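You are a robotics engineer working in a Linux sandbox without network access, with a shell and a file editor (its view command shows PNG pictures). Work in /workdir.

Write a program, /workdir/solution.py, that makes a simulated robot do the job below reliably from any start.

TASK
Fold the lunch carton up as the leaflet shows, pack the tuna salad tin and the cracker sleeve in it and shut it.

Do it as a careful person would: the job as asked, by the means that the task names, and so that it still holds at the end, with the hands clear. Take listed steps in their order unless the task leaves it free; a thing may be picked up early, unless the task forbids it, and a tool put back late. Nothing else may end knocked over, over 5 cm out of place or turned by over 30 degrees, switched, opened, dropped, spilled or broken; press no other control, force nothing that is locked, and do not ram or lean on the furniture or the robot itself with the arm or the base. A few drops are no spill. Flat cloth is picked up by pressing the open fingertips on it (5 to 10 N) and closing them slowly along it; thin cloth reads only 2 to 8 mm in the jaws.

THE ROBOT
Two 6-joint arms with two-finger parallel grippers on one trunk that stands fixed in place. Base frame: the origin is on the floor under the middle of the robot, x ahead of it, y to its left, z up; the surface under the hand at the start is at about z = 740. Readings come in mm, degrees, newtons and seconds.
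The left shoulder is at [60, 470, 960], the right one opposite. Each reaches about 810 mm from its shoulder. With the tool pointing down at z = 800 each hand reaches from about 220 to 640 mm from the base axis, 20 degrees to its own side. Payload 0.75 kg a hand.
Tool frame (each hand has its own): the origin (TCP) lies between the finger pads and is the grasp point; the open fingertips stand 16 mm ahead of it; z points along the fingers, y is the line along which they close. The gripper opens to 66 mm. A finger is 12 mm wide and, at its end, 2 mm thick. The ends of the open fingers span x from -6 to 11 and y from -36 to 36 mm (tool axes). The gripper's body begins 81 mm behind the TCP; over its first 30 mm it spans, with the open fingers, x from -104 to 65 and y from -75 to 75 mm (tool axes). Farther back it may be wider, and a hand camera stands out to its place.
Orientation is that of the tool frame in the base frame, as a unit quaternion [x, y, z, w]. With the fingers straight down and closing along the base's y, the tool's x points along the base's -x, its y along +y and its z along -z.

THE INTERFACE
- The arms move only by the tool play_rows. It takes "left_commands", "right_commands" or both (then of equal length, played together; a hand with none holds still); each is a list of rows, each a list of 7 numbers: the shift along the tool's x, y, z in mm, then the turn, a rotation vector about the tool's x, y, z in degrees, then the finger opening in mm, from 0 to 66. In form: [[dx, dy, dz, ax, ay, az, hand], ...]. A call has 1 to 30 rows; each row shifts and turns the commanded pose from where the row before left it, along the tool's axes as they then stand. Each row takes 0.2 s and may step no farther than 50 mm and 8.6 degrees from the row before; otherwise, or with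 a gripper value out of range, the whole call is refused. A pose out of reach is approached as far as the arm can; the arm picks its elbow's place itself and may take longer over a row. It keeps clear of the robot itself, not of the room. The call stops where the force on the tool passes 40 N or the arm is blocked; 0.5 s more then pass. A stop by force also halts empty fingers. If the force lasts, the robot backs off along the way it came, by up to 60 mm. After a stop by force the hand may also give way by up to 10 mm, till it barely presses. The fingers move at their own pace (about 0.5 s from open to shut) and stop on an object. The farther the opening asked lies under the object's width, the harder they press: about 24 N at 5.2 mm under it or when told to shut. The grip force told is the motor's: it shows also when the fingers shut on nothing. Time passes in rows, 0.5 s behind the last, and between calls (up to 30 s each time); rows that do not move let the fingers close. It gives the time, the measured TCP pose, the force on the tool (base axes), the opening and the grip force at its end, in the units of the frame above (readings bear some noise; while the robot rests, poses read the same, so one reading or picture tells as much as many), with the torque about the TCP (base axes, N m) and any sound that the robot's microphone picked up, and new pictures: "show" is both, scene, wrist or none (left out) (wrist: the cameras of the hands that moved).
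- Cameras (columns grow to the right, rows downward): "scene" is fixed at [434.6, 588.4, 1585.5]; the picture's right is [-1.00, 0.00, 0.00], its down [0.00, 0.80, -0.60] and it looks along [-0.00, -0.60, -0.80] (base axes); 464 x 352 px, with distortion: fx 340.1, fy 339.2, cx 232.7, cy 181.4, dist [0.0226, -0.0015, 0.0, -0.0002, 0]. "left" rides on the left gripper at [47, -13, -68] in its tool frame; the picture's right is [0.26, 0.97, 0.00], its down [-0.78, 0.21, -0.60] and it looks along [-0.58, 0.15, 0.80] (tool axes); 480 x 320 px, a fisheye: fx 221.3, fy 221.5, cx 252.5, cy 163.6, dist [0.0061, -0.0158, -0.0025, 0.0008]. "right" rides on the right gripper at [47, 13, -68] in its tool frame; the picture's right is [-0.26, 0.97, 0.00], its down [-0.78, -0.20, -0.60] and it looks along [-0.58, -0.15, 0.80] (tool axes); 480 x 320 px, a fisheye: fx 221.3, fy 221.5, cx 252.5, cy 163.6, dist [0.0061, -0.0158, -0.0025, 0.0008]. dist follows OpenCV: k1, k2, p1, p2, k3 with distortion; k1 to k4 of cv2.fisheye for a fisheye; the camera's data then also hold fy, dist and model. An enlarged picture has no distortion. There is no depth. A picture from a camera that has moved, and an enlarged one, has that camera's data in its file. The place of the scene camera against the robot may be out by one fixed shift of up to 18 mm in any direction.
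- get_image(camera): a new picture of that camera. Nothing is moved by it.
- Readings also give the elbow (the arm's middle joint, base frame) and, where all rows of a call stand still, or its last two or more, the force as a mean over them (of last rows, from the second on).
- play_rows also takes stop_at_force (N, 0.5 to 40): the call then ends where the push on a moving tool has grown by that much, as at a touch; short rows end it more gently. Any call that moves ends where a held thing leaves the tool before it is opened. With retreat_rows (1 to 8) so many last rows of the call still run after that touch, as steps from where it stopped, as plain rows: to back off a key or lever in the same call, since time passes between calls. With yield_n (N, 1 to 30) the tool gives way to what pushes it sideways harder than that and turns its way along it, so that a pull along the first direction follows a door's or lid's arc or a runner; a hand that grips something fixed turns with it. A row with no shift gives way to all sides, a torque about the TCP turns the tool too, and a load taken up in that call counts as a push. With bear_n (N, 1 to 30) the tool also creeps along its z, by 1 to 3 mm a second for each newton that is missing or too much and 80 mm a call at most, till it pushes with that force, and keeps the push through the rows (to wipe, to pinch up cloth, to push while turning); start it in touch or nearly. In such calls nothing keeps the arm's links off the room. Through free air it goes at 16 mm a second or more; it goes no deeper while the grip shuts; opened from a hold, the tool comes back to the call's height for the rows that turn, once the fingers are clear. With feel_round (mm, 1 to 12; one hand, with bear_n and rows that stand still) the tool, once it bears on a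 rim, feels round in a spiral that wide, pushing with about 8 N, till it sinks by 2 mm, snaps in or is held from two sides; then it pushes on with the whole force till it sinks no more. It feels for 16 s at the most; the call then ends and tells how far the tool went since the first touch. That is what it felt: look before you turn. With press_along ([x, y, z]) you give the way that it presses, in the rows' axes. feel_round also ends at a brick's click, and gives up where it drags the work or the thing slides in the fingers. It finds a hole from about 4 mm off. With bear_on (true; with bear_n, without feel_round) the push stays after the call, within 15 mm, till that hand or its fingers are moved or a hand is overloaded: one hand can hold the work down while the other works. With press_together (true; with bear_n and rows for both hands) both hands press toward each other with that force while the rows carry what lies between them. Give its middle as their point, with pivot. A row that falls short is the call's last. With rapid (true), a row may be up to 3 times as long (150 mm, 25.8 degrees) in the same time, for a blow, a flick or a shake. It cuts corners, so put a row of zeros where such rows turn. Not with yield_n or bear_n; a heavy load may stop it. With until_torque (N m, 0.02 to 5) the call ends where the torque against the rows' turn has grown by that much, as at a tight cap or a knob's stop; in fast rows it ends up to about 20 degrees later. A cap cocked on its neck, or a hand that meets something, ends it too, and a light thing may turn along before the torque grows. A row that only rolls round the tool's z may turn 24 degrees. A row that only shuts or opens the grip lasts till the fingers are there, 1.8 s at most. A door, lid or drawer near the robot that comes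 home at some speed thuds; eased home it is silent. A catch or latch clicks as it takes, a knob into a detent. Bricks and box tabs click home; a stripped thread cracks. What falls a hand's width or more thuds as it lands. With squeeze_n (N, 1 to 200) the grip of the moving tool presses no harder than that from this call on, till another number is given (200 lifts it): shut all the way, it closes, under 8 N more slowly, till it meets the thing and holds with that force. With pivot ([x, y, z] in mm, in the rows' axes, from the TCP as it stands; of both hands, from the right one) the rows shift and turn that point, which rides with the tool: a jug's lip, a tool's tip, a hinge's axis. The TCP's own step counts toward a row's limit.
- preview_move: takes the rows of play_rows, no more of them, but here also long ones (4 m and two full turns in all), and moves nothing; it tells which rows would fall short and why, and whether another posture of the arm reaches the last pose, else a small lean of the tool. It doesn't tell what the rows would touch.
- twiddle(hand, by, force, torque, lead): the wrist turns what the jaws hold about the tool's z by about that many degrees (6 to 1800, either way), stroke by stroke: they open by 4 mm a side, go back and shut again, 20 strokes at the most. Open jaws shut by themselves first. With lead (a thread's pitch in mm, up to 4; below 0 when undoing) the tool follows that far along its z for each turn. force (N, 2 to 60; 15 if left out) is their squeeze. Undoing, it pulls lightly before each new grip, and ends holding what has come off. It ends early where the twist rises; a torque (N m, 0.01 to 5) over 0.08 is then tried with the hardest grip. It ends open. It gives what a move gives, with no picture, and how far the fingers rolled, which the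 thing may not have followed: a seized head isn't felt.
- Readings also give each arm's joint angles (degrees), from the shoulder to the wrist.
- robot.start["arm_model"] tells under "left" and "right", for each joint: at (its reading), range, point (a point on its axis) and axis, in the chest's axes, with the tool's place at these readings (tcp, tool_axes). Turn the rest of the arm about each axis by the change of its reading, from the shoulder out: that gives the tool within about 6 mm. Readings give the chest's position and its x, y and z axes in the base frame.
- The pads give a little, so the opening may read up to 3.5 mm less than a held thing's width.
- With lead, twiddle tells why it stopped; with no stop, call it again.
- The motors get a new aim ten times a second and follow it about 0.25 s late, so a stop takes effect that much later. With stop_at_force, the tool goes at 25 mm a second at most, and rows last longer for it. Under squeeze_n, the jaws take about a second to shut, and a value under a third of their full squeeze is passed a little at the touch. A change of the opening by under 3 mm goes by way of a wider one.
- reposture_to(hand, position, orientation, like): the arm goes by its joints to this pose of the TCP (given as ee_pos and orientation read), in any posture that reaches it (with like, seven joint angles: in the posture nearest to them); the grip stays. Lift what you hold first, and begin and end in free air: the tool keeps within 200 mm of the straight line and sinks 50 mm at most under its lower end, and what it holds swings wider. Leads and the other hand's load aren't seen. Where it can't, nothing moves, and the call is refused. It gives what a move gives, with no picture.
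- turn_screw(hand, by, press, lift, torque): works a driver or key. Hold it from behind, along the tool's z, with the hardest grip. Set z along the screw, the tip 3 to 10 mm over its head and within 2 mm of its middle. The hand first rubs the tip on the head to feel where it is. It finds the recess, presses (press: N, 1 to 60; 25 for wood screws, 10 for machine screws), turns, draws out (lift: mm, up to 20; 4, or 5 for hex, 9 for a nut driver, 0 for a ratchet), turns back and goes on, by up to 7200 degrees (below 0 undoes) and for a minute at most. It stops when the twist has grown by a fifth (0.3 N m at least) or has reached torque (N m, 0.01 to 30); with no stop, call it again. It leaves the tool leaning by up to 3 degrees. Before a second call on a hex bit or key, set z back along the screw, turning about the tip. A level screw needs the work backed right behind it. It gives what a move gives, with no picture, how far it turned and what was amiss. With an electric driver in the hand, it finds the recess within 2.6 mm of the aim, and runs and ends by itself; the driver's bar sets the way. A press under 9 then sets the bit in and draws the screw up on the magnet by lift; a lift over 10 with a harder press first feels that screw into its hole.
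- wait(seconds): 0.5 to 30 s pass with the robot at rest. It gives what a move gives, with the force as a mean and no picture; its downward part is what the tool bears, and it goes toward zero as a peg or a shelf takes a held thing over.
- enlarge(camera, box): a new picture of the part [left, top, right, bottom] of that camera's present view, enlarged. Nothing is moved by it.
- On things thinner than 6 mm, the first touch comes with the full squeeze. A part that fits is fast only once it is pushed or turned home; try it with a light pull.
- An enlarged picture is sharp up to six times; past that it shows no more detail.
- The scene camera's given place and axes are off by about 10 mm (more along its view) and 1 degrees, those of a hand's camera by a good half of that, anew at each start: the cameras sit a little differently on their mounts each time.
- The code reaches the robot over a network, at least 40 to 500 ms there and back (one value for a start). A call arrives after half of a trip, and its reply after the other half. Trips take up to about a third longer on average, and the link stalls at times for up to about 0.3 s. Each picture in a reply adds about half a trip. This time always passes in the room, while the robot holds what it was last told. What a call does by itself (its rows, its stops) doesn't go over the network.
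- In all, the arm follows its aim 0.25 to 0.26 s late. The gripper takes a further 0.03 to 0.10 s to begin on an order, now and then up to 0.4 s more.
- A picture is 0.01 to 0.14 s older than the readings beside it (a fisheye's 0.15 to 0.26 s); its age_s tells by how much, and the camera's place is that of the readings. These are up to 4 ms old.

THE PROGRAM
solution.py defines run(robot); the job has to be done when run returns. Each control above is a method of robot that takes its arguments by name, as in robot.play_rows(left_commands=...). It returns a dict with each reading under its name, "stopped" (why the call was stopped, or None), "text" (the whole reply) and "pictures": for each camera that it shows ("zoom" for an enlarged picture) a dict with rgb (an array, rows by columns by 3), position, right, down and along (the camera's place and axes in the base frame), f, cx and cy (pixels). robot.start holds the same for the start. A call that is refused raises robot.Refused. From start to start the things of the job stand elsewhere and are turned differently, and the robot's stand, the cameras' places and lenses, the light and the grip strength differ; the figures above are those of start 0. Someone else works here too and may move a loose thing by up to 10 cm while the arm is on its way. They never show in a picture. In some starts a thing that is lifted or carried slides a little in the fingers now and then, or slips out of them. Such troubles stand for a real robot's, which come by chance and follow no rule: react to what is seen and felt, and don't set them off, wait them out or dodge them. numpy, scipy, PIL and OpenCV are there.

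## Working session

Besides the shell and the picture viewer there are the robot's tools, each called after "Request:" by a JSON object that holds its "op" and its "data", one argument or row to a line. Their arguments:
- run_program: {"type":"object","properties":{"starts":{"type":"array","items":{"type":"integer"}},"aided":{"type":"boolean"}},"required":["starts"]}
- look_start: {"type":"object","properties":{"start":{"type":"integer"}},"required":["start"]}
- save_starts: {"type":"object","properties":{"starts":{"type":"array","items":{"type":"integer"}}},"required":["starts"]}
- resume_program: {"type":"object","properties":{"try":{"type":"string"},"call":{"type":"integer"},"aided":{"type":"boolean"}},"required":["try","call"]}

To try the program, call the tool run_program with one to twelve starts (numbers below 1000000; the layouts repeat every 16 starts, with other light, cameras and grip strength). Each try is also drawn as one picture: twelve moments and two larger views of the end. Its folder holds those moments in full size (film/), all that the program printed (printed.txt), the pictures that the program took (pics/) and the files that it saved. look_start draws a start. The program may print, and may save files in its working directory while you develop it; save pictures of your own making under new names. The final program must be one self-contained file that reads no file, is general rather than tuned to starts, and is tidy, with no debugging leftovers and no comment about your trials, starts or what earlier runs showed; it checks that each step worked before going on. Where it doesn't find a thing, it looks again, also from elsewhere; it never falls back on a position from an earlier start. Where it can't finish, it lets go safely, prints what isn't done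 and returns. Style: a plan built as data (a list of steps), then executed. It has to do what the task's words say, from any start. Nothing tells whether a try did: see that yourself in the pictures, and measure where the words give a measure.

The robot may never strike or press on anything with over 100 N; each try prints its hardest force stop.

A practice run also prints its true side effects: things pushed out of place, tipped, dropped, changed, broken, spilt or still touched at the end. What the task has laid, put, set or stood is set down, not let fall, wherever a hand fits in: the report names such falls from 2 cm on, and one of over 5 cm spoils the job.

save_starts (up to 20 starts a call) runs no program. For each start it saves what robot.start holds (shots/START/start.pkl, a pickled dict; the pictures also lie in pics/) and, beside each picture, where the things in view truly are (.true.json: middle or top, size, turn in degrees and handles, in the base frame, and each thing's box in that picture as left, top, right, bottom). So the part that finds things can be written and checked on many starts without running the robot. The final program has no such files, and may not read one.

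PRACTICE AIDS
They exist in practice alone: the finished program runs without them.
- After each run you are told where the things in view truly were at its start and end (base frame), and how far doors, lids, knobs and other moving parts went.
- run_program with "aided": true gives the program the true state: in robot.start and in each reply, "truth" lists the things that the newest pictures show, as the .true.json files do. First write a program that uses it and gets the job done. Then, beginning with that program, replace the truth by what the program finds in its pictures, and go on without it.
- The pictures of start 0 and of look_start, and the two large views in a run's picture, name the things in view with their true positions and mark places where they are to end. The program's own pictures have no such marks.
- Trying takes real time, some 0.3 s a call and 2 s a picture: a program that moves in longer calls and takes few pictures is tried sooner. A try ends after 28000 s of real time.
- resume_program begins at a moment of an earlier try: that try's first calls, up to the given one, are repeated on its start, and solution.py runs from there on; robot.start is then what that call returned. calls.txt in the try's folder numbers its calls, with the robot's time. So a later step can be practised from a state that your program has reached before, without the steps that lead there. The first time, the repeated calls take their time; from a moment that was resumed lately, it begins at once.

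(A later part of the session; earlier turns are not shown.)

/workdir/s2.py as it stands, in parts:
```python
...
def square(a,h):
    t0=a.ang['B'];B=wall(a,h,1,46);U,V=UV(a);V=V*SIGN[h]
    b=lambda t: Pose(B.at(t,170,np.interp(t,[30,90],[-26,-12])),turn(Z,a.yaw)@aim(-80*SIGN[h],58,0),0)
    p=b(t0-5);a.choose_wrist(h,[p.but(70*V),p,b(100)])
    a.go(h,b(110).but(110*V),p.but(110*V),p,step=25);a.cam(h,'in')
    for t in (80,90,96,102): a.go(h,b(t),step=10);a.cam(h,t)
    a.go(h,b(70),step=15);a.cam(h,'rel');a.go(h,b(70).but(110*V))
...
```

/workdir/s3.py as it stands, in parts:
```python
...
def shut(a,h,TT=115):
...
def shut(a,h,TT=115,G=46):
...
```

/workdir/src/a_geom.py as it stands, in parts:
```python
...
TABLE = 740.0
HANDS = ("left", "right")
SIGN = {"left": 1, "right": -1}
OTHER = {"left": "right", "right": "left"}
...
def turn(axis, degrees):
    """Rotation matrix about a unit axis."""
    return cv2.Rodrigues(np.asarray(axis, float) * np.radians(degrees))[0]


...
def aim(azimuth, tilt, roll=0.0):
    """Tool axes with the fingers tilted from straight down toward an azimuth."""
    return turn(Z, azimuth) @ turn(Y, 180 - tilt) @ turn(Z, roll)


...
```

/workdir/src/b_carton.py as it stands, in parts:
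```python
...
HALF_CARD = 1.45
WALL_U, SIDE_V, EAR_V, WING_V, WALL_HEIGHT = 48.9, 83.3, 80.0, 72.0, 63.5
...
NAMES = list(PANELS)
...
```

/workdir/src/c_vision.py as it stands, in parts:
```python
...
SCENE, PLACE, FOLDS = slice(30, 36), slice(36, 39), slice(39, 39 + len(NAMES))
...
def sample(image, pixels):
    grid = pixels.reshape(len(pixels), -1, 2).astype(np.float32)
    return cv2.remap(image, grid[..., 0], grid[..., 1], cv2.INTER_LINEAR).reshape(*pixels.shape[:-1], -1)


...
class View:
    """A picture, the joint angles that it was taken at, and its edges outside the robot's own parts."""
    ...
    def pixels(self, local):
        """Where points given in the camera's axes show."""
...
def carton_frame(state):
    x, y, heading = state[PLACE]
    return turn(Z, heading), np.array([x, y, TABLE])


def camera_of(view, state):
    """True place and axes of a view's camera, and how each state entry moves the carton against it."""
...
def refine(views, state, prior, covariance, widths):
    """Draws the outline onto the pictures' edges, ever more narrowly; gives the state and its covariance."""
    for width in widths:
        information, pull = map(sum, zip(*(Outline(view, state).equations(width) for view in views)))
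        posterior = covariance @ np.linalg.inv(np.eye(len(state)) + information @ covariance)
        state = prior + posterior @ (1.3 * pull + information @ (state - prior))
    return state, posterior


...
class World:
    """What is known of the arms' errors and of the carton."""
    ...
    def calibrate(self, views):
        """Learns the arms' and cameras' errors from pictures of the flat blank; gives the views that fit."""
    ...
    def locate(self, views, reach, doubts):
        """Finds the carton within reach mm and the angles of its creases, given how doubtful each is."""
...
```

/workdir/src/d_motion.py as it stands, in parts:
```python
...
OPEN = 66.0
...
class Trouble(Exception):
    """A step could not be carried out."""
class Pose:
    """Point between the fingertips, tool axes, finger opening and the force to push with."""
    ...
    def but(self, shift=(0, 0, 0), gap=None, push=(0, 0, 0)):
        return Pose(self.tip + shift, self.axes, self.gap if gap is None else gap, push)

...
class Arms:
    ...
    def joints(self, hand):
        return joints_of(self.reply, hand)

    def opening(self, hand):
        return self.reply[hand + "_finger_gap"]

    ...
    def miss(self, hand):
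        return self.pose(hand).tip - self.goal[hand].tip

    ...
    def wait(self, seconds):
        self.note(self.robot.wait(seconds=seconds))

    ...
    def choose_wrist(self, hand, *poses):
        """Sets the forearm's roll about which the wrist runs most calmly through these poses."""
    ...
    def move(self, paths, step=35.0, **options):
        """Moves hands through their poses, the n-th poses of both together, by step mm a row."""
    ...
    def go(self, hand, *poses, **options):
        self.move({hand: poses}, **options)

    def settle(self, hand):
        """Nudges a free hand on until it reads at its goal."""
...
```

```bash
cd /workdir; cat >> src/c_vision.py <<'E'


Item = namedtuple("Item", "name size blue")
TIN, SLEEVE = Item("tuna salad tin", (82, 52, 18), True), Item("cracker sleeve", (80, 48, 18), False)


def likeness(view, item):
    """For each pixel: 1 where it looks like the item (its colour, print or glare), -1 where not, 0 on the robot."""
    red, green, blue = cv2.split(view.colour)
    wood = (view.clear > 0) & (red - blue > 0.3)
    warmth, light = (channel - np.median(channel[wood]) for channel in (red - blue, green))
    glare = np.minimum(-warmth - 0.35, light - 0.25)
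    own = blue - red - 0.4 if item.blue else np.minimum(warmth - 0.35, light + 0.35)
    like = np.clip(np.maximum(own, glare) / 0.12, -1, 1)
    return np.where(like > 0, like, like * view.clear)


def box_outline(view, camera, item, axes, centre):
    """Silhouette of an item in a view."""
    grid = np.stack(np.meshgrid(*[np.linspace(-0.5, 0.5, n) for n in (7, 5, 2)]), -1).reshape(-1, 3)
    points = (grid * item.size) @ axes.T + centre
    return cv2.convexHull(view.pixels((points - camera[0]) @ camera[1]).astype(np.float32))[:, 0]


def fit_box(view, camera, item, placed, start):
    """The numbers for which placed(numbers) covers the item's pixels best, and how well it does (to 1)."""
    sums = np.cumsum(likeness(view, item), axis=1)

    def cover(numbers):
        corners = box_outline(view, camera, item, *placed(numbers))
        sides = np.roll(corners, -1, 0) - corners
        points = corners[:, None] + np.linspace(0.05, 0.95, 10)[:, None] * sides[:, None] - [0.5, 0]
        return sample(sums, points)[..., 0].mean(1) @ sides[:, 1], cv2.contourArea(corners) + 1

    best = minimize(lambda numbers: -cover(numbers)[0], start, method="Nelder-Mead",
                    options={"initial_simplex": start + 5 * np.eye(4, 3), "xatol": 0.1, "fatol": 1}).x
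    return best, np.divide(*cover(best))


def item_lying(view, camera, item, height, middle, reach):
    """x, y and heading of an item that lies at this height within reach of the middle, and how sure that is."""
    span = np.arange(-reach - 60, reach + 60, 3.0)
    ground = np.stack(np.meshgrid(span + middle[0], span + middle[1], [height + item.size[2] / 2]), -1)[:, :, 0]
    plan = sample(likeness(view, item), view.pixels((ground - camera[0]) @ camera[1]))[..., 0]
    stencil = np.stack(np.meshgrid(*2 * [np.arange(-60, 61, 3.0)]), -1)
    options = []
    for heading in range(-90, 90, 10):
        outside = (abs(stencil @ turn(Z, heading)[:2, :2]) - np.array(item.size[:2]) / 2).max(-1)
        _, match, _, (column, row) = cv2.minMaxLoc(
            cv2.matchTemplate(plan, np.float32(1.5 * (outside < 0) - 0.5 * (outside < 15)), cv2.TM_CCORR))
        options.append((match, *ground[row + 20, column + 20, :2], heading))
    return fit_box(view, camera, item, lambda n: (turn(Z, n[2]), [*n[:2], ground[0, 0, 2]]), max(options)[1:])
E
cat > src/e_steps.py <<'E'


# ------------------------------------------------------------ the workplace

class Hinge:
    """A crease: a point on it, the panel's way when flat and when square, and the way along it to the hand."""

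    def __init__(self, point, flat, square, side, facing=1):
        self.point, self.flat, self.square, self.side, self.facing = point, flat, square, side, facing

    def out(self, angle):
        return np.cos(np.radians(angle)) * self.flat + np.sin(np.radians(angle)) * self.square

    def at(self, angle, radius, inward=0.0):
        return self.point + radius * self.out(angle) + inward * self.out(angle + 90)

    def next_crease(self, angle, radius):
        """The parallel crease at the panel's far end."""
        return Hinge(self.at(angle, radius), self.out(angle), self.out(angle + 90), self.side, self.facing)

    def side_crease(self, angle, radius, facing=1):
        """The crease up the panel's side."""
        return Hinge(self.at(angle, radius), self.side, self.out(angle + 90), self.out(angle), facing)

    def pose(self, point, plane, lean, gap, finger=0, push=(0, 0, 0)):
        """Jaws parallel to a panel at angle plane; their middle, or the tip of finger -1 or 1, at the point."""
        c, s = np.cos(np.radians(lean)), np.sin(np.radians(lean))
        z = -c * self.out(plane) - s * self.side
        x = self.facing * (c * self.side - s * self.out(plane))
        return Pose(point - finger * gap / 2 * self.out(plane + 90), np.c_[x, np.cross(z, x), z], gap, push)


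class Job(Arms):
    """The arms at work on the carton: where things are, looking, and which hand holds what."""

    def __init__(self, robot):
        super().__init__(robot, World())
        self.holds = {}
        self.middle = 0.0

    @property
    def heading(self):
        return self.world.state[PLACE][2]

    def fold(self, name):
        return self.world.state[FOLDS][NAMES.index(name)]

    def at(self, u, v, z, hand="left"):
        """A point of the carton's frame, with v counted toward the given hand."""
        axes, origin = carton_frame(self.world.state)
        return origin + axes @ [u, v * SIGN[hand], z]

    def ahead(self):
        return turn(Z, self.heading)[:, 0]

    def aside(self, hand):
        return turn(Z, self.heading)[:, 1] * SIGN[hand]

    def spot(self, hand, point, azimuth, tilt, roll, gap):
        """A pose in the carton's frame, given for the left hand and mirrored for the right one."""
        return Pose(self.at(*point, hand), aim(self.heading + azimuth * SIGN[hand], tilt, roll * SIGN[hand]), gap)

    def wall(self, hand, name, v, facing=1):
        end = 1 if name == "back" else -1
        return Hinge(self.at(end * WALL_U, v, HALF_CARD, hand), end * self.ahead(), Z, self.aside(hand), facing)

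    def side(self, hand, u, z=HALF_CARD, facing=1):
        return Hinge(self.at(u, SIDE_V, z, hand), self.aside(hand), Z, -self.ahead(), facing)

    def view(self, hand):
        self.wait(0.5)
        return View(hand, self.robot.get_image(camera=hand)["pictures"][hand], self.joints(hand))

    def scene_view(self):
        """The table in front of the robot as the fixed camera sees it with both arms out of the way."""
        self.move({hand: [Pose((330, 480 * SIGN[hand], 900), aim(0, 0), OPEN)] for hand in HANDS}, step=45)
        whole = View("scene", self.robot.start["pictures"]["scene"])
        corners = whole.pixels(([[x, y, TABLE] for x in (190, 650) for y in (-270, 320)] - whole.eye) @ whole.axes)
        box = np.clip([corners.min(0), corners.max(0)], 0, np.array(whole.clear.shape[::-1]) - 1)
        return View("scene", self.robot.enlarge(camera="scene", box=box.ravel().tolist())["pictures"]["zoom"])

    def withdraw(self, *hands, azimuth=-80):
        """Takes hands to where they overlook the carton from their own side."""
        paths = {hand: [self.spot(hand, (10, 0, 75), azimuth, 48, 0, OPEN).back(220)] for hand in hands}
        for hand, path in paths.items():
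            self.choose_wrist(hand, *path)
        if paths:
            self.move(paths)

    def look(self, **expected):
        """Measures the carton through both hands' cameras; the named creases may stand at any angle."""
        doubts = np.where(abs(self.world.state[FOLDS]) > 5, 4.0, 2.5) * (np.arange(len(NAMES)) > 0)
        for name, angle in expected.items():
            self.world.state[FOLDS][NAMES.index(name)], doubts[NAMES.index(name)] = angle, 45
        views = [self.view(hand) for hand in HANDS]
        for reach in (14, 110):
            state, agreement = self.world.locate(views, reach, doubts)
            if agreement > 0.5:
                self.world.state = state
                return
        raise Trouble("the carton isn't to be seen where it should be")

    def let_go(self, *hands):
        """Ends the holds of these hands and withdraws them."""
        for hand in hands:
            pose, hold = self.goal[hand].but(), self.holds.pop(hand, None)
            if hold in ("front", "lid"):
                self.go(hand, pose)
                self.go(hand, pose.but(gap=40))
                self.go(hand, pose.back(80, 40))
            elif hold:
                self.go(hand, pose.but(15 * Z), pose.but(30 * Z).back(80))
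        self.withdraw(*hands)

    def back_off(self):
        """After trouble: opens both hands and takes them back the way they point."""
        self.holds.clear()
        self.move({hand: [self.goal[hand].but(gap=max(self.gap[hand], 30))] for hand in HANDS}, squeeze_n=200)
        for hand in HANDS:
            with suppress(Trouble):
                self.go(hand, self.goal[hand].but(10 * Z).back(70), step=20)
        self.withdraw(*HANDS)

    def grip(self, hand, pose, *later):
        """Slides the open jaws over a card's edge and shuts them on it."""
        self.choose_wrist(hand, pose.back(80), pose, *later)
        self.go(hand, pose.back(80, 44))
        self.go(hand, pose.but(gap=44), step=20)
        self.settle(hand)
        self.go(hand, pose.but(gap=0))
        if not 1 < self.opening(hand) < 6:
            raise Trouble(f"the {hand} hand did not get hold of the card")

    def press(self, hand, pose, force):
        """Holds the carton down with the fingertips."""
        self.choose_wrist(hand, pose.but(30 * Z).back(70), pose)
        self.go(hand, pose.but(30 * Z).back(70), pose.but(9 * Z))
        self.settle(hand)
        self.go(hand, pose, pose.but(push=-force / 3 * Z), pose.but(push=-force * Z), step=3)
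        self.holds[hand] = "press"

    def front_pose(self, hand, angle, lean):
        wall = self.wall(hand, "front", 30)
        return wall.pose(wall.at(angle, 43), angle, lean, 0)

    def hold_front(self, hand, x, heading, lean=30, force=16):
        """Grips the front wall, slides the carton to x and the heading, and holds it down there."""
        if self.holds.get(hand) != "front":
            if self.holds:
                self.let_go(*HANDS)
                self.look()
            self.grip(hand, self.front_pose(hand, self.fold("front"), lean))
            self.holds[hand] = "front"
            self.go(hand, self.front_pose(hand, 88, lean), step=5)
        pose, origin, swing = self.goal[hand], self.at(0, 0, 0), turn(Z, heading - self.heading)
        self.world.state[PLACE] = x, self.middle, heading
        moved = Pose(self.at(0, 0, 0) + swing @ (pose.tip - origin), swing @ pose.axes, 0)
        self.go(hand, pose.but(), moved, moved.but(push=-force * Z), step=10)
        self.look()


# -------------------------------------------------------- finding the blank

# Points of the blank to look at, each with the hand's azimuth, tilt, roll and distance.
SURVEY = [((20, 20), -80, 20, 0, 210), ((60, 0), -110, 40, -40, 190), ((0, 60), -60, 50, -85, 160),
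          ((-20, -40), -100, 20, -90, 140), ((120, 20), -35, 55, -20, 170), ((0, -70), -95, 55, 15, 150),
          ((40, 100), -120, 25, 50, 130), ((90, -20), -45, 15, 85, 150), ((-10, 0), -85, 50, 95, 170),
          ((20, 40), -110, 45, 150, 160), ((60, -30), -75, 55, 185, 180), ((30, 20), -20, 20, 160, 150)]


def find_blank(job):
    """Finds the flat blank, and uses it as a target to learn where hands and cameras truly are."""
    views = [job.scene_view()]
    job.world.state = job.world.locate(views, 130, np.zeros(len(NAMES)))[0]
    for hand in HANDS:
        for point, azimuth, tilt, roll, distance in SURVEY:
            pose = Pose(job.at(*point, 0, hand), aim(azimuth * SIGN[hand], tilt, roll * SIGN[hand]), OPEN).back(distance)
            with suppress(Trouble):
                job.choose_wrist(hand, pose)
                job.go(hand, pose)
                views.append(job.view(hand))
        job.withdraw(hand, azimuth=-80 - job.heading * SIGN[hand])
    cameras = [view.camera for view in job.world.calibrate(views)]
    if min(map(cameras.count, HANDS)) < len(SURVEY) / 2:
        job.world.state[:PLACE.start] = 0
        raise Trouble("the flat blank wasn't found")


def square_blank(job):
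    """Drags the blank square to the robot, between the two things that are to be packed."""
    right, left = sorted(find_item(job, item, hand)[1] for item, hand in zip((TIN, SLEEVE), HANDS))
    job.middle = np.clip(min(max(10, right + 280), (left + right) / 2), -40, 50)
    job.withdraw(*HANDS)
    job.look()
    target = np.array([382, job.middle, 0])

    def touching(lift, force):
        return {hand: [Pose(job.at(10, 112, 4.5 + lift, hand), aim(job.heading / 2 - 90 * SIGN[hand], 35), 0,
                            -force * Z)] for hand in HANDS}

    for _ in range(3):
        start = job.world.state[PLACE].copy()
        if (abs(start - target) < [12, 15, 4]).all():
            return
        for hand, path in touching(0, 0).items():
            job.choose_wrist(hand, *path)
        job.move(touching(15, 0))
        job.move(touching(0, 0), step=4)
        for share in np.linspace(0, 1.05, 6):
            job.world.state[PLACE] = start + share * (target - start)
            job.move(touching(0, 6), step=8)
        job.move(touching(30, 0), step=10)
        job.withdraw(*HANDS)
        job.look()
    raise Trouble("the blank won't slide")


# --------------------------------------------------------- folding the tray
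# Card keeps only a good half of a fold, so each crease is bent far beyond square.

def scoop_front(job):
    """Presses a fingertip against the flat front wall's cut edge and lifts the wall by friction."""
    wall, hold, lean = job.wall("left", "front", 50), job.goal["right"], 47

    def tip(angle, radius):
        return wall.pose(wall.at(angle, radius), 80 + 0.6 * angle, lean, OPEN, -1)

    def braced(poses, step):
        job.move({"left": poses, "right": [hold.but(push=hold.push - p.push * [0.8, 0.8, 0]) for p in poses]}, step)

    start = tip(0, 69).but(3 * Z)
    job.choose_wrist("left", start.but(70 * Z), *(tip(angle, 62) for angle in (0, 25, 50, 75)))
    job.go("left", start.but(70 * Z), start.but(12 * Z))
    job.settle("left")
    job.go("left", start, start.but(push=-5 * Z), step=3)
    height = 3 + job.miss("left")[2]

    def lifting(angle, lift):
        return tip(angle, 62).but(height * wall.out(90 + 0.6 * angle),
                                  push=lift * wall.out(angle + 90) - 12 * wall.out(angle))

    braced(3 * [lifting(0, -3)], 6)
    braced([lifting(angle, 4) for angle in range(5, 76, 10)], 8)
    braced([tip(45, 87), tip(45, 87).back(70)], 15)


def raise_front(job):
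    job.press("right", job.spot("right", (30, -22, 5), -122, 45, -30, 0), 22)
    job.look()
    for _ in range(4):
        if job.fold("front") < 16:
            scoop_front(job)
            job.withdraw("left")
            job.look(front=30)
    wall, start = job.wall("left", "front", 40), job.fold("front")
    if start < 16:
        raise Trouble("the front wall stays flat")

    def pushing(angle, force=0):
        point = wall.at(angle, 62, -HALF_CARD) - 14 * wall.out(max(80, angle))
        return wall.pose(point, 80, 40, OPEN, -1, force * wall.out(angle + 90))

    job.choose_wrist("left", pushing(start), pushing(157))
    job.go("left", pushing(start).but(10 * wall.flat + 40 * Z))
    job.go("left", pushing(start).but(10 * wall.flat), pushing(start), step=12)
    job.go("left", *(pushing(angle, 3) for angle in np.linspace(start + 10, 157, 10)), step=10)
    job.wait(20)
    job.go("left", *(pushing(angle) for angle in np.linspace(140, 70, 5)), pushing(70).back(60), step=15)
    job.let_go(*HANDS)


def raise_back(job):
    """Tips the blank up by its front wall, puts a finger under the lid and sweeps it over."""
    job.hold_front("right", 370, 20, lean=50, force=0)
    wall, hold, aside = job.wall("left", "back", 42), job.goal["right"], job.aside("left")

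    def under(angle, radius=179, tilt=58):
        axes = aim(job.heading - 85, tilt, -90)
        return Pose(wall.at(angle, radius, np.interp(angle, [10, 90, 135], [-18, -8, -4])) - 33 * axes[:, 1], axes, OPEN)

    start = max(10, job.fold("back") - 8)
    sweep = [under(angle) for angle in np.linspace(start, 130, 12)]
    sweep += [under(138, 179, 25), under(140, 110, 25), under(142, 52, 25)]
    job.choose_wrist("left", sweep[0].but(60 * aside + 50 * Z), *sweep[::2])
    job.go("left", sweep[0].but(70 * aside + 90 * Z), sweep[0].but(60 * aside))
    if start == 10:
        job.go("right", job.front_pose("right", 46, 50).but(35 * Z), step=8)
    job.go("left", sweep[0], step=15)
    job.go("right", hold, step=8)
    job.let_go("right")
    job.press("right", job.spot("right", (10, 136, 5), -90, 45, 0, 0), 22)
    job.go("left", *sweep, step=16)
    job.go("left", under(150, 52, 25), under(160, 52, 25).but(push=-3 * Z), step=3)
    job.wait(25)
    job.go("left", under(140, 52, 25), under(135, 179, 25), under(125), under(100), under(75), step=20)
    job.go("left", under(75).but(120 * aside))
    job.let_go(*HANDS)


def fold_front_ear(job, hand):
    """Sweeps the ear round with one finger and pinches it flat against its wall."""
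    job.hold_front(OTHER[hand], 390, 0)
    ear = job.wall(hand, "front", EAR_V).side_crease(job.fold("front"), 38, -1)

    def sweeping(angle, force=0):
        point, slant = ear.at(angle, np.interp(angle, [100, 170], [26, 23]), -HALF_CARD), \
            np.interp(angle, [0, 90, 170], [26, 22, 3])
        gap = np.clip((point - ear.point) @ ear.out(90 - slant) + 3, 0, OPEN)
        return ear.pose(point, -slant, 23, gap, 1, force * ear.out(angle + 90))

    start = sweeping(-33)
    job.choose_wrist(hand, start.but(50 * ear.flat + 50 * Z), *(sweeping(angle) for angle in range(0, 181, 30)))
    job.go(hand, start.but(50 * ear.flat + 60 * Z), start.but(40 * ear.flat + 10 * Z), start, step=25)
    job.go(hand, *(sweeping(angle, np.interp(angle, [90, 150], [2, 0])) for angle in range(0, 177, 16)), step=7)
    job.go(hand, sweeping(176).but(gap=0))
    job.go(hand, sweeping(130), sweeping(100).but(gap=50))
    job.go(hand, sweeping(100).but(50 * ear.flat + 20 * Z, 50))


def fold_back_ear(job, hand):
    """Pushes the ear round with shut fingers."""
    if OTHER[hand] not in job.holds:
        job.hold_front(OTHER[hand], 390, 0)
    ear = job.wall(hand, "back", EAR_V).side_crease(job.fold("back") + 4, 38)

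    def pushing(angle, force=0, clear=5):
        axes = aim(job.heading + np.interp(angle, [0, 90], [-100, -58]) * SIGN[hand], 48)
        return Pose(ear.at(angle, 30, -clear), axes, 0, force * ear.out(angle + 90))

    start, sweep = pushing(-12, clear=16), [pushing(angle, 1) for angle in np.linspace(-12, 145, 11)]
    job.choose_wrist(hand, start.back(60), *sweep[::2])
    job.go(hand, start.but(70 * ear.flat + 70 * Z), start.but(40 * ear.flat + 10 * Z), start, step=25)
    job.go(hand, *sweep, step=8)
    job.go(hand, *(pushing(angle) for angle in np.linspace(130, 75, 4)), step=10)
    job.go(hand, pushing(75).back(70))


def raise_side(job, hand):
    """Lifts the carton by its front wall, sets it down on a finger under the outer wall and folds that up."""
    holder = OTHER[hand]
    job.hold_front(holder, 405, 8 * SIGN[hand])
    side, hold = job.side(hand, -15), job.goal[holder]
    lean = 82 if job.fold(holder + " outer") > 80 else 63

    def under(angle):
        return side.pose(side.at(angle, 51, -HALF_CARD), np.interp(angle, [31, 90], [25, 58]), 12, OPEN, -1)

    start = side.pose(side.at(0, 44, 55), 8, 12, OPEN, -1)
    job.choose_wrist(hand, start.back(100), start, *(under(angle) for angle in range(31, 91, 14)))
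    job.go(hand, start.but(105 * side.flat + 78 * Z), start.but(105 * side.flat + 8 * Z))
    lifted = job.front_pose(holder, lean, 30)
    job.go(holder, hold.but(), lifted.but(88 * Z), step=10)
    job.go(hand, start.but(30 * side.flat), start, step=12)
    job.move({hand: [under(31)], holder: [lifted.but(45 * Z), hold.but(), hold]}, step=6)
    job.go(hand, *(under(angle) for angle in np.linspace(40, 88, 5)), step=10)
    job.go(hand, *(under(angle) for angle in np.linspace(75, 35, 4)), step=12)
    job.go(hand, under(35).back(100))


def roll_side(job, hand):
    """Straddles the side flap, rolls its inner wall over the ears and wipes it down toward the slot."""
    holder, first = OTHER[hand], job.fold(OTHER[hand] + " outer") < 80
    if holder not in job.holds:
        job.hold_front(holder, 405, 8 * SIGN[hand])

    def rising(share):
        side = job.side(hand, -5, facing=-1)
        return side.pose(side.at(14 + 76 * share, 108 - 12 * share, -2), 35, 15, max(share - 0.2, 0) * 70, 1)

    def rolling(angle):
        top = job.side(hand, -5, 64.5, -1)
        slant = np.interp(angle, [0, 90, 160, 180], [55, 42, 5, -8])
        radius = np.interp(angle, [0, 90, 155, 170, 180], [28, 37, 47, 43, 38])
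        point = top.at(90 + angle, radius, -HALF_CARD) + 6.7 * top.out(90 + min(angle, 90))
        gap = (2 - (point - top.point) @ top.flat) / np.cos(np.radians(slant))
        return top.pose(point, 90 - slant, 15, max(gap, 56 if angle < 90 else 15.5), 1)

    def lid_pose(back, lid):
        crease = job.wall(holder, "back", 42, -1).next_crease(back, WALL_HEIGHT)
        return crease.pose(crease.at(lid, 62.5), lid, 45, 0, push=-2 * Z)

    aside = job.aside(hand)
    job.choose_wrist(hand, rising(0), *(rolling(angle) for angle in range(0, 181, 20)))
    job.go(hand, rising(0).but(50 * aside + 110 * Z), rising(0).but(50 * aside + 4 * Z))
    job.go(hand, rising(0), step=20)
    if first:
        job.let_go(holder)
        job.look()
        job.grip(holder, lid_pose(job.fold("back"), job.fold("lid")), lid_pose(91, 8))
        job.holds[holder] = "lid"
        upright = lid_pose(91, 8)
        job.go(holder, lid_pose(85, 3), step=3)
        job.look(back=80)
    job.go(hand, *(rising(share) for share in (0.2, 0.4, 0.6, 0.8, 1)), step=8)
    job.go(hand, *(rolling(angle) for angle in range(10, 70, 11)), step=4)
    if first:
        job.go(holder, upright, step=3)
    job.go(hand, *(rolling(angle) for angle in range(70, 181, 10)), step=4)
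    end = rolling(180)
    job.go(hand, end.but(7 * Z), step=3)
    job.go(hand, end.but(7 * Z, 0), squeeze_n=5)
    job.go(hand, end.but(-10 * Z, 0), step=2)
    job.go(hand, end.but(gap=20))
    job.go(hand, end.but(gap=40), squeeze_n=200)
    job.go(hand, end.back(70, 40))
    if first:
        job.let_go(*HANDS)


def latch_side(job, hand):
    """Presses on the top of the double wall until its tab is in the slot."""
    if OTHER[hand] not in job.holds:
        job.hold_front(OTHER[hand], 400, 0)
    job.press(hand, job.spot(hand, (-3, 69, 66), -90, 56, 180, 0), 10)
    job.let_go(hand)


def place_tray(job):
    job.hold_front("left", 356, 0, force=0)
    job.let_go(*HANDS)


# ------------------------------------------------------------------ packing

def sight_item(job, item, hand, height, middle, reach):
    """Place of the item as the hand's camera sees it now, or None."""
    view = job.view(hand)
    place, sure = item_lying(view, camera_of(view, job.world.state), item, height, middle, reach)
    return place if sure > 0.55 else None


def find_item(job, item, first):
    """Looks over one half of the table after the other; gives the item's x, y and heading."""
    for hand in (first, OTHER[first]):
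        for x, y in ((340, 330), (420, 410), (270, 260), (430, 260)):
            pose = Pose((x, y * SIGN[hand], TABLE + 190), aim(-90 * SIGN[hand], 25, 180), OPEN)
            job.choose_wrist(hand, pose)
            job.go(hand, pose)
            place = sight_item(job, item, hand, TABLE, (400, 290 * SIGN[hand]), 230)
            if place is not None:
                return place
        job.withdraw(hand)
    raise Trouble(f"the {item.name} isn't to be seen")


def pick_item(job, item, hand, place):
    """Grips the item across its width, looking again from just above it."""
    for _ in range(3):
        azimuth = (place[2] + 90 * SIGN[hand] + 90) % 180 - 90 - 90 * SIGN[hand]
        pose = Pose([*place[:2], TABLE + 9] + 14 * turn(Z, azimuth)[:, 0], aim(azimuth, 21, 180), OPEN)
        if np.linalg.norm(job.goal[hand].tip - pose.tip - 30 * Z) < 12:
            job.go(hand, pose.but(20 * Z))
            job.settle(hand)
            job.go(hand, pose, step=8)
            job.settle(hand)
            job.go(hand, pose.but(gap=0))
            if abs(job.opening(hand) - item.size[1]) < 5:
                return
            job.go(hand, pose, pose.but(60 * Z))
            break
        job.choose_wrist(hand, pose.but(80 * Z), pose)
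        job.go(hand, pose.but(60 * Z), pose.but(30 * Z))
        place = sight_item(job, item, hand, TABLE, place, 60)
        if place is None:
            break
    raise Trouble(f"the {item.name} wasn't where it had been seen")


def pack_item(job, item, first, v, lean, height):
    place = find_item(job, item, first)
    hand = "left" if place[1] > job.at(0, 0, 0)[1] else "right"
    pick_item(job, item, hand, place)
    down = Pose(job.at(15, v, height), turn(job.ahead(), lean) @ aim(job.heading, 21, 180), 0)
    over = down.but(85 * Z - 20 * job.ahead())
    job.choose_wrist(hand, job.goal[hand], over, down)
    job.go(hand, job.goal[hand].but(40 * Z), over.but(200 * job.aside(hand)), over, down.but(65 * Z))
    job.view(hand)
    if job.opening(hand) < item.size[1] - 8:
        raise Trouble(f"the {item.name} slipped out of the fingers")
    job.settle(hand)
    job.go(hand, down.but(12 * Z), step=15)
    job.settle(hand)
    job.go(hand, down, step=4)
    job.go(hand, down.but(gap=item.size[1] + 4))
    job.go(hand, down.back(110, item.size[1] + 4), step=15)
    place = sight_item(job, item, hand, TABLE + 2 * HALF_CARD, job.at(0, v, 0), 30)


# ----------------------------------------------------------------- shutting

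def hold_ridge(job, hand):
    if job.holds.get(hand) != "press":
        if job.holds:
            job.let_go(*HANDS)
            job.look()
        job.press(hand, job.spot(hand, (-13, 71, 68), -90, 52, 180, 44), 18)
        job.look()


def lid_crease(job, hand, v, back):
    return job.wall(hand, "back", v).next_crease(back, WALL_HEIGHT)


def fold_wing(job, hand):
    """Turns the wing in by its edge, then pinches it flat against the lid."""
    hold_ridge(job, OTHER[hand])
    wing = lid_crease(job, hand, WING_V, job.fold("back")).side_crease(job.fold("lid"), 52)
    if job.fold(hand + " wing") < 40:
        arc = [wing.pose(wing.at(angle, 22), angle, 45, 0) for angle in np.linspace(job.fold(hand + " wing"), 110, 12)]
        rest = wing.pose(wing.at(60, 22), 60, 45, 0)
        job.grip(hand, *arc)
        job.go(hand, *arc, step=5)
        job.go(hand, arc[-3], rest, step=5)
        job.go(hand, rest.but(gap=30))
        job.go(hand, rest.back(70, 30))

    def pinching(depth, gap, force=0):
        return wing.pose(wing.at(180, depth), 0, 20, gap, push=-force * wing.flat)

    job.choose_wrist(hand, pinching(-70, OPEN), pinching(44, 0))
    job.go(hand, pinching(-80, OPEN), pinching(-40, OPEN), step=25)
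    job.go(hand, pinching(32, OPEN, 2), step=6)
    job.go(hand, pinching(36, 56, 1), pinching(39, 46, 1), pinching(42, 30, 1), pinching(44, 15, 1), step=3)
    job.go(hand, *4 * [pinching(44, 0)])
    job.go(hand, pinching(38, 40), pinching(25, OPEN), pinching(-70, OPEN), step=15)


def fold_tuck(job):
    hold_ridge(job, "right")
    tuck = lid_crease(job, "left", -5, job.fold("back")).next_crease(job.fold("lid"), LID_LENGTH)

    def holding(angle):
        return tuck.pose(tuck.at(angle, 20), angle, 42, 0)

    arc = [holding(angle) for angle in np.linspace(job.fold("tuck"), 100, 10)]
    job.choose_wrist("left", arc[0].back(80), *arc)
    job.go("left", arc[0].back(80, 44).but(100 * tuck.side))
    job.grip("left", *arc)
    job.go("left", *arc, step=5)
    job.go("left", holding(75), holding(55), step=5)
    job.go("left", holding(55).but(gap=30))
    job.go("left", holding(55).back(70, 30))


def shut_lid(job):
    """Takes lid and tuck flap in the fork of the jaws, steers the flap in behind the front wall and presses."""
    job.let_go(*job.holds)
    job.look()
    job.press("right", job.spot("right", (-25, 75, 68), -90, 52, 180, 0), 20)
    job.look()
    gap, back = 46, job.fold("back")

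    def tuck_crease(ajar, back):
        return lid_crease(job, "left", -20, back).next_crease(180 - ajar - back, LID_LENGTH)

    def forking(ajar, tucked, slant, force, back=91, seat=2):
        tuck = tuck_crease(ajar, back)
        return tuck.pose(tuck.at(tucked, 42, -HALF_CARD), ajar - 90 + slant, 25, gap, 1,
                         force * tuck.square - seat * tuck.flat)

    def pressing(ajar, force):
        tuck = tuck_crease(ajar, 91)
        return tuck.pose(tuck.at(0, -42, -HALF_CARD), 2 * ajar - 90, 25, gap, -1, force * tuck.square)

    ajar = 180 - back - job.fold("lid")
    slant = 0.6 * (68 - ajar)
    start = forking(ajar, job.fold("tuck") - 10, slant, 0, back, 0)
    swing = [forking(a, np.interp(a, [55, 85], [115, 104]), 0.7 * (67 - a), np.interp(a, [55, 75], [1, 2]))
             for a in range(82, 27, -6) if a < ajar]
    job.choose_wrist("left", start.but(25 * Z), *swing[::3])
    job.go("left", start.but(25 * Z + 90 * job.aside("left")), start.but(20 * Z), start)
    job.go("left", *(forking(ajar, tucked, slant, 0, back) for tucked in (70, 85, 100)), step=4)
    job.go("left", *swing, *(pressing(a, 1) for a in (24, 18, 12)), step=3)
    job.let_go("right")
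    job.go("left", pressing(6, 2), pressing(0, 3), step=2)
    job.wait(25)
    job.go("left", pressing(0, 0).but(gap=60))
    job.go("left", pressing(0, 0).but(70 * Z, 60), step=10)


# ----------------------------------------------------------------- the plan

# A step names what it does, how, and the range of angles in which it has to leave certain creases.
Step = namedtuple("Step", "name action arguments creases")
EARS_OUT = {end: {f"{hand} {end} ear": (-45, 25) for hand in HANDS} for end in ("front", "back")}

PLAN = [
    Step("find the blank", find_blank, (), None),
    Step("square the blank", square_blank, (), None),
    Step("raise the front wall", raise_front, (), {"front": (80, 100), **EARS_OUT["front"]}),
    Step("raise the back wall", raise_back, (), {"back": (78, 98), **EARS_OUT["back"]}),
    *(step for hand in HANDS for step in (
        Step(f"fold the {hand} front ear in", fold_front_ear, (hand,), {f"{hand} front ear": (60, 125)}),
        Step(f"fold the {hand} back ear in", fold_back_ear, (hand,), {f"{hand} back ear": (48, 100)}))),
    *(step for hand in HANDS for step in (
        Step(f"raise the {hand} side wall", raise_side, (hand,), {f"{hand} outer": (18, 70), f"{hand} top": (-45, 45)}),
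        Step(f"roll the {hand} inner wall in", roll_side, (hand,),
             {f"{hand} outer": (80, 100), f"{hand} top": (50, 110), f"{hand} inner": (70, 130)}),
        Step(f"latch the {hand} tab", latch_side, (hand,), {}))),
    Step("place the tray", place_tray, (), {}),
    Step("pack the tuna salad tin", pack_item, (TIN, "left", -30, -15, 18), {}),
    Step("pack the cracker sleeve", pack_item, (SLEEVE, "right", 26, 0, 25), {}),
    *(Step(f"fold the {hand} lid wing", fold_wing, (hand,), {f"{hand} wing": (88, 106)}) for hand in HANDS[::-1]),
    Step("fold the tuck flap", fold_tuck, (), {"tuck": (35, 75)}),
    Step("shut the lid", shut_lid, (), {"lid": (84, 98), "tuck": (75, 105)}),
]


def carry_out(job, step):
    """Does a step and checks the carton afterwards."""
    step.action(job, *step.arguments)
    if step.creases is not None:
        job.withdraw(*(hand for hand in HANDS if hand not in job.holds))
        job.look(**{name: np.mean(limits) for name, limits in step.creases.items()})
        for name, (low, high) in step.creases.items():
            if not low <= job.fold(name) <= high:
                raise Trouble(f"the {name} crease stands at {job.fold(name):.0f} degrees")


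def attempt(job, step):
    """Tries a step a few times, backing off and looking again after trouble; tells whether it got done."""
    for count in range(3):
        try:
            if count and step.creases is not None:
                job.look(**{name: job.fold(name) for name in step.creases})
            carry_out(job, step)
            return True
        except (Trouble, job.robot.Refused) as trouble:
            print(f"Trying to {step.name}: {trouble}")
            with suppress(Trouble, job.robot.Refused):
                job.back_off()
    return False


def run(robot):
    job = Job(robot)
    for number, step in enumerate(PLAN):
        if not attempt(job, step):
            print("Not done:", "; ".join(left.name for left in PLAN[number:]))
            return
    print("The carton is folded, packed and shut.")
E
sed -i 's/^WALL_U, SIDE_V, EAR_V, WING_V, WALL_HEIGHT = .*/WALL_U, SIDE_V, EAR_V, WING_V, WALL_HEIGHT, LID_LENGTH = 48.9, 83.3, 80.0, 72.0, 63.5, 94.0/' src/b_carton.py; python3 -c "
import json;j=json.load(open('shots/0/pics/000_scene.true.json'));j=j if isinstance(j,list) else j['things']
for t in j[:4]: print(t)"
```

```text
{'name': 'lunch carton', 'centre': [382.0, -1.0, 741.0], 'size': [166.0, 98.0, 3.0], 'yaw': -92.0, 'tilt': 0, 'foot_top_z': [740.0, 743.0], 'box': [235, 173, 270, 219]}
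{'name': 'tuna salad tin', 'centre': [433.0, 342.0, 749.0], 'size': [82.0, 52.0, 18.0], 'yaw': -69.0, 'tilt': 0, 'foot_top_z': [740.0, 758.0], 'box': [221, 291, 253, 332]}
{'name': 'lunch carton inside', 'top': [386.0, -1.0, 743.0], 'size': [122.0, 71.0], 'yaw': -92.0}
{'name': 'cracker sleeve', 'centre': [360.0, -313.0, 749.0], 'size': [80.0, 48.0, 18.0], 'yaw': -81.0, 'tilt': 0, 'foot_top_z': [740.0, 758.0], 'box': [248, 112, 264, 132]}
```

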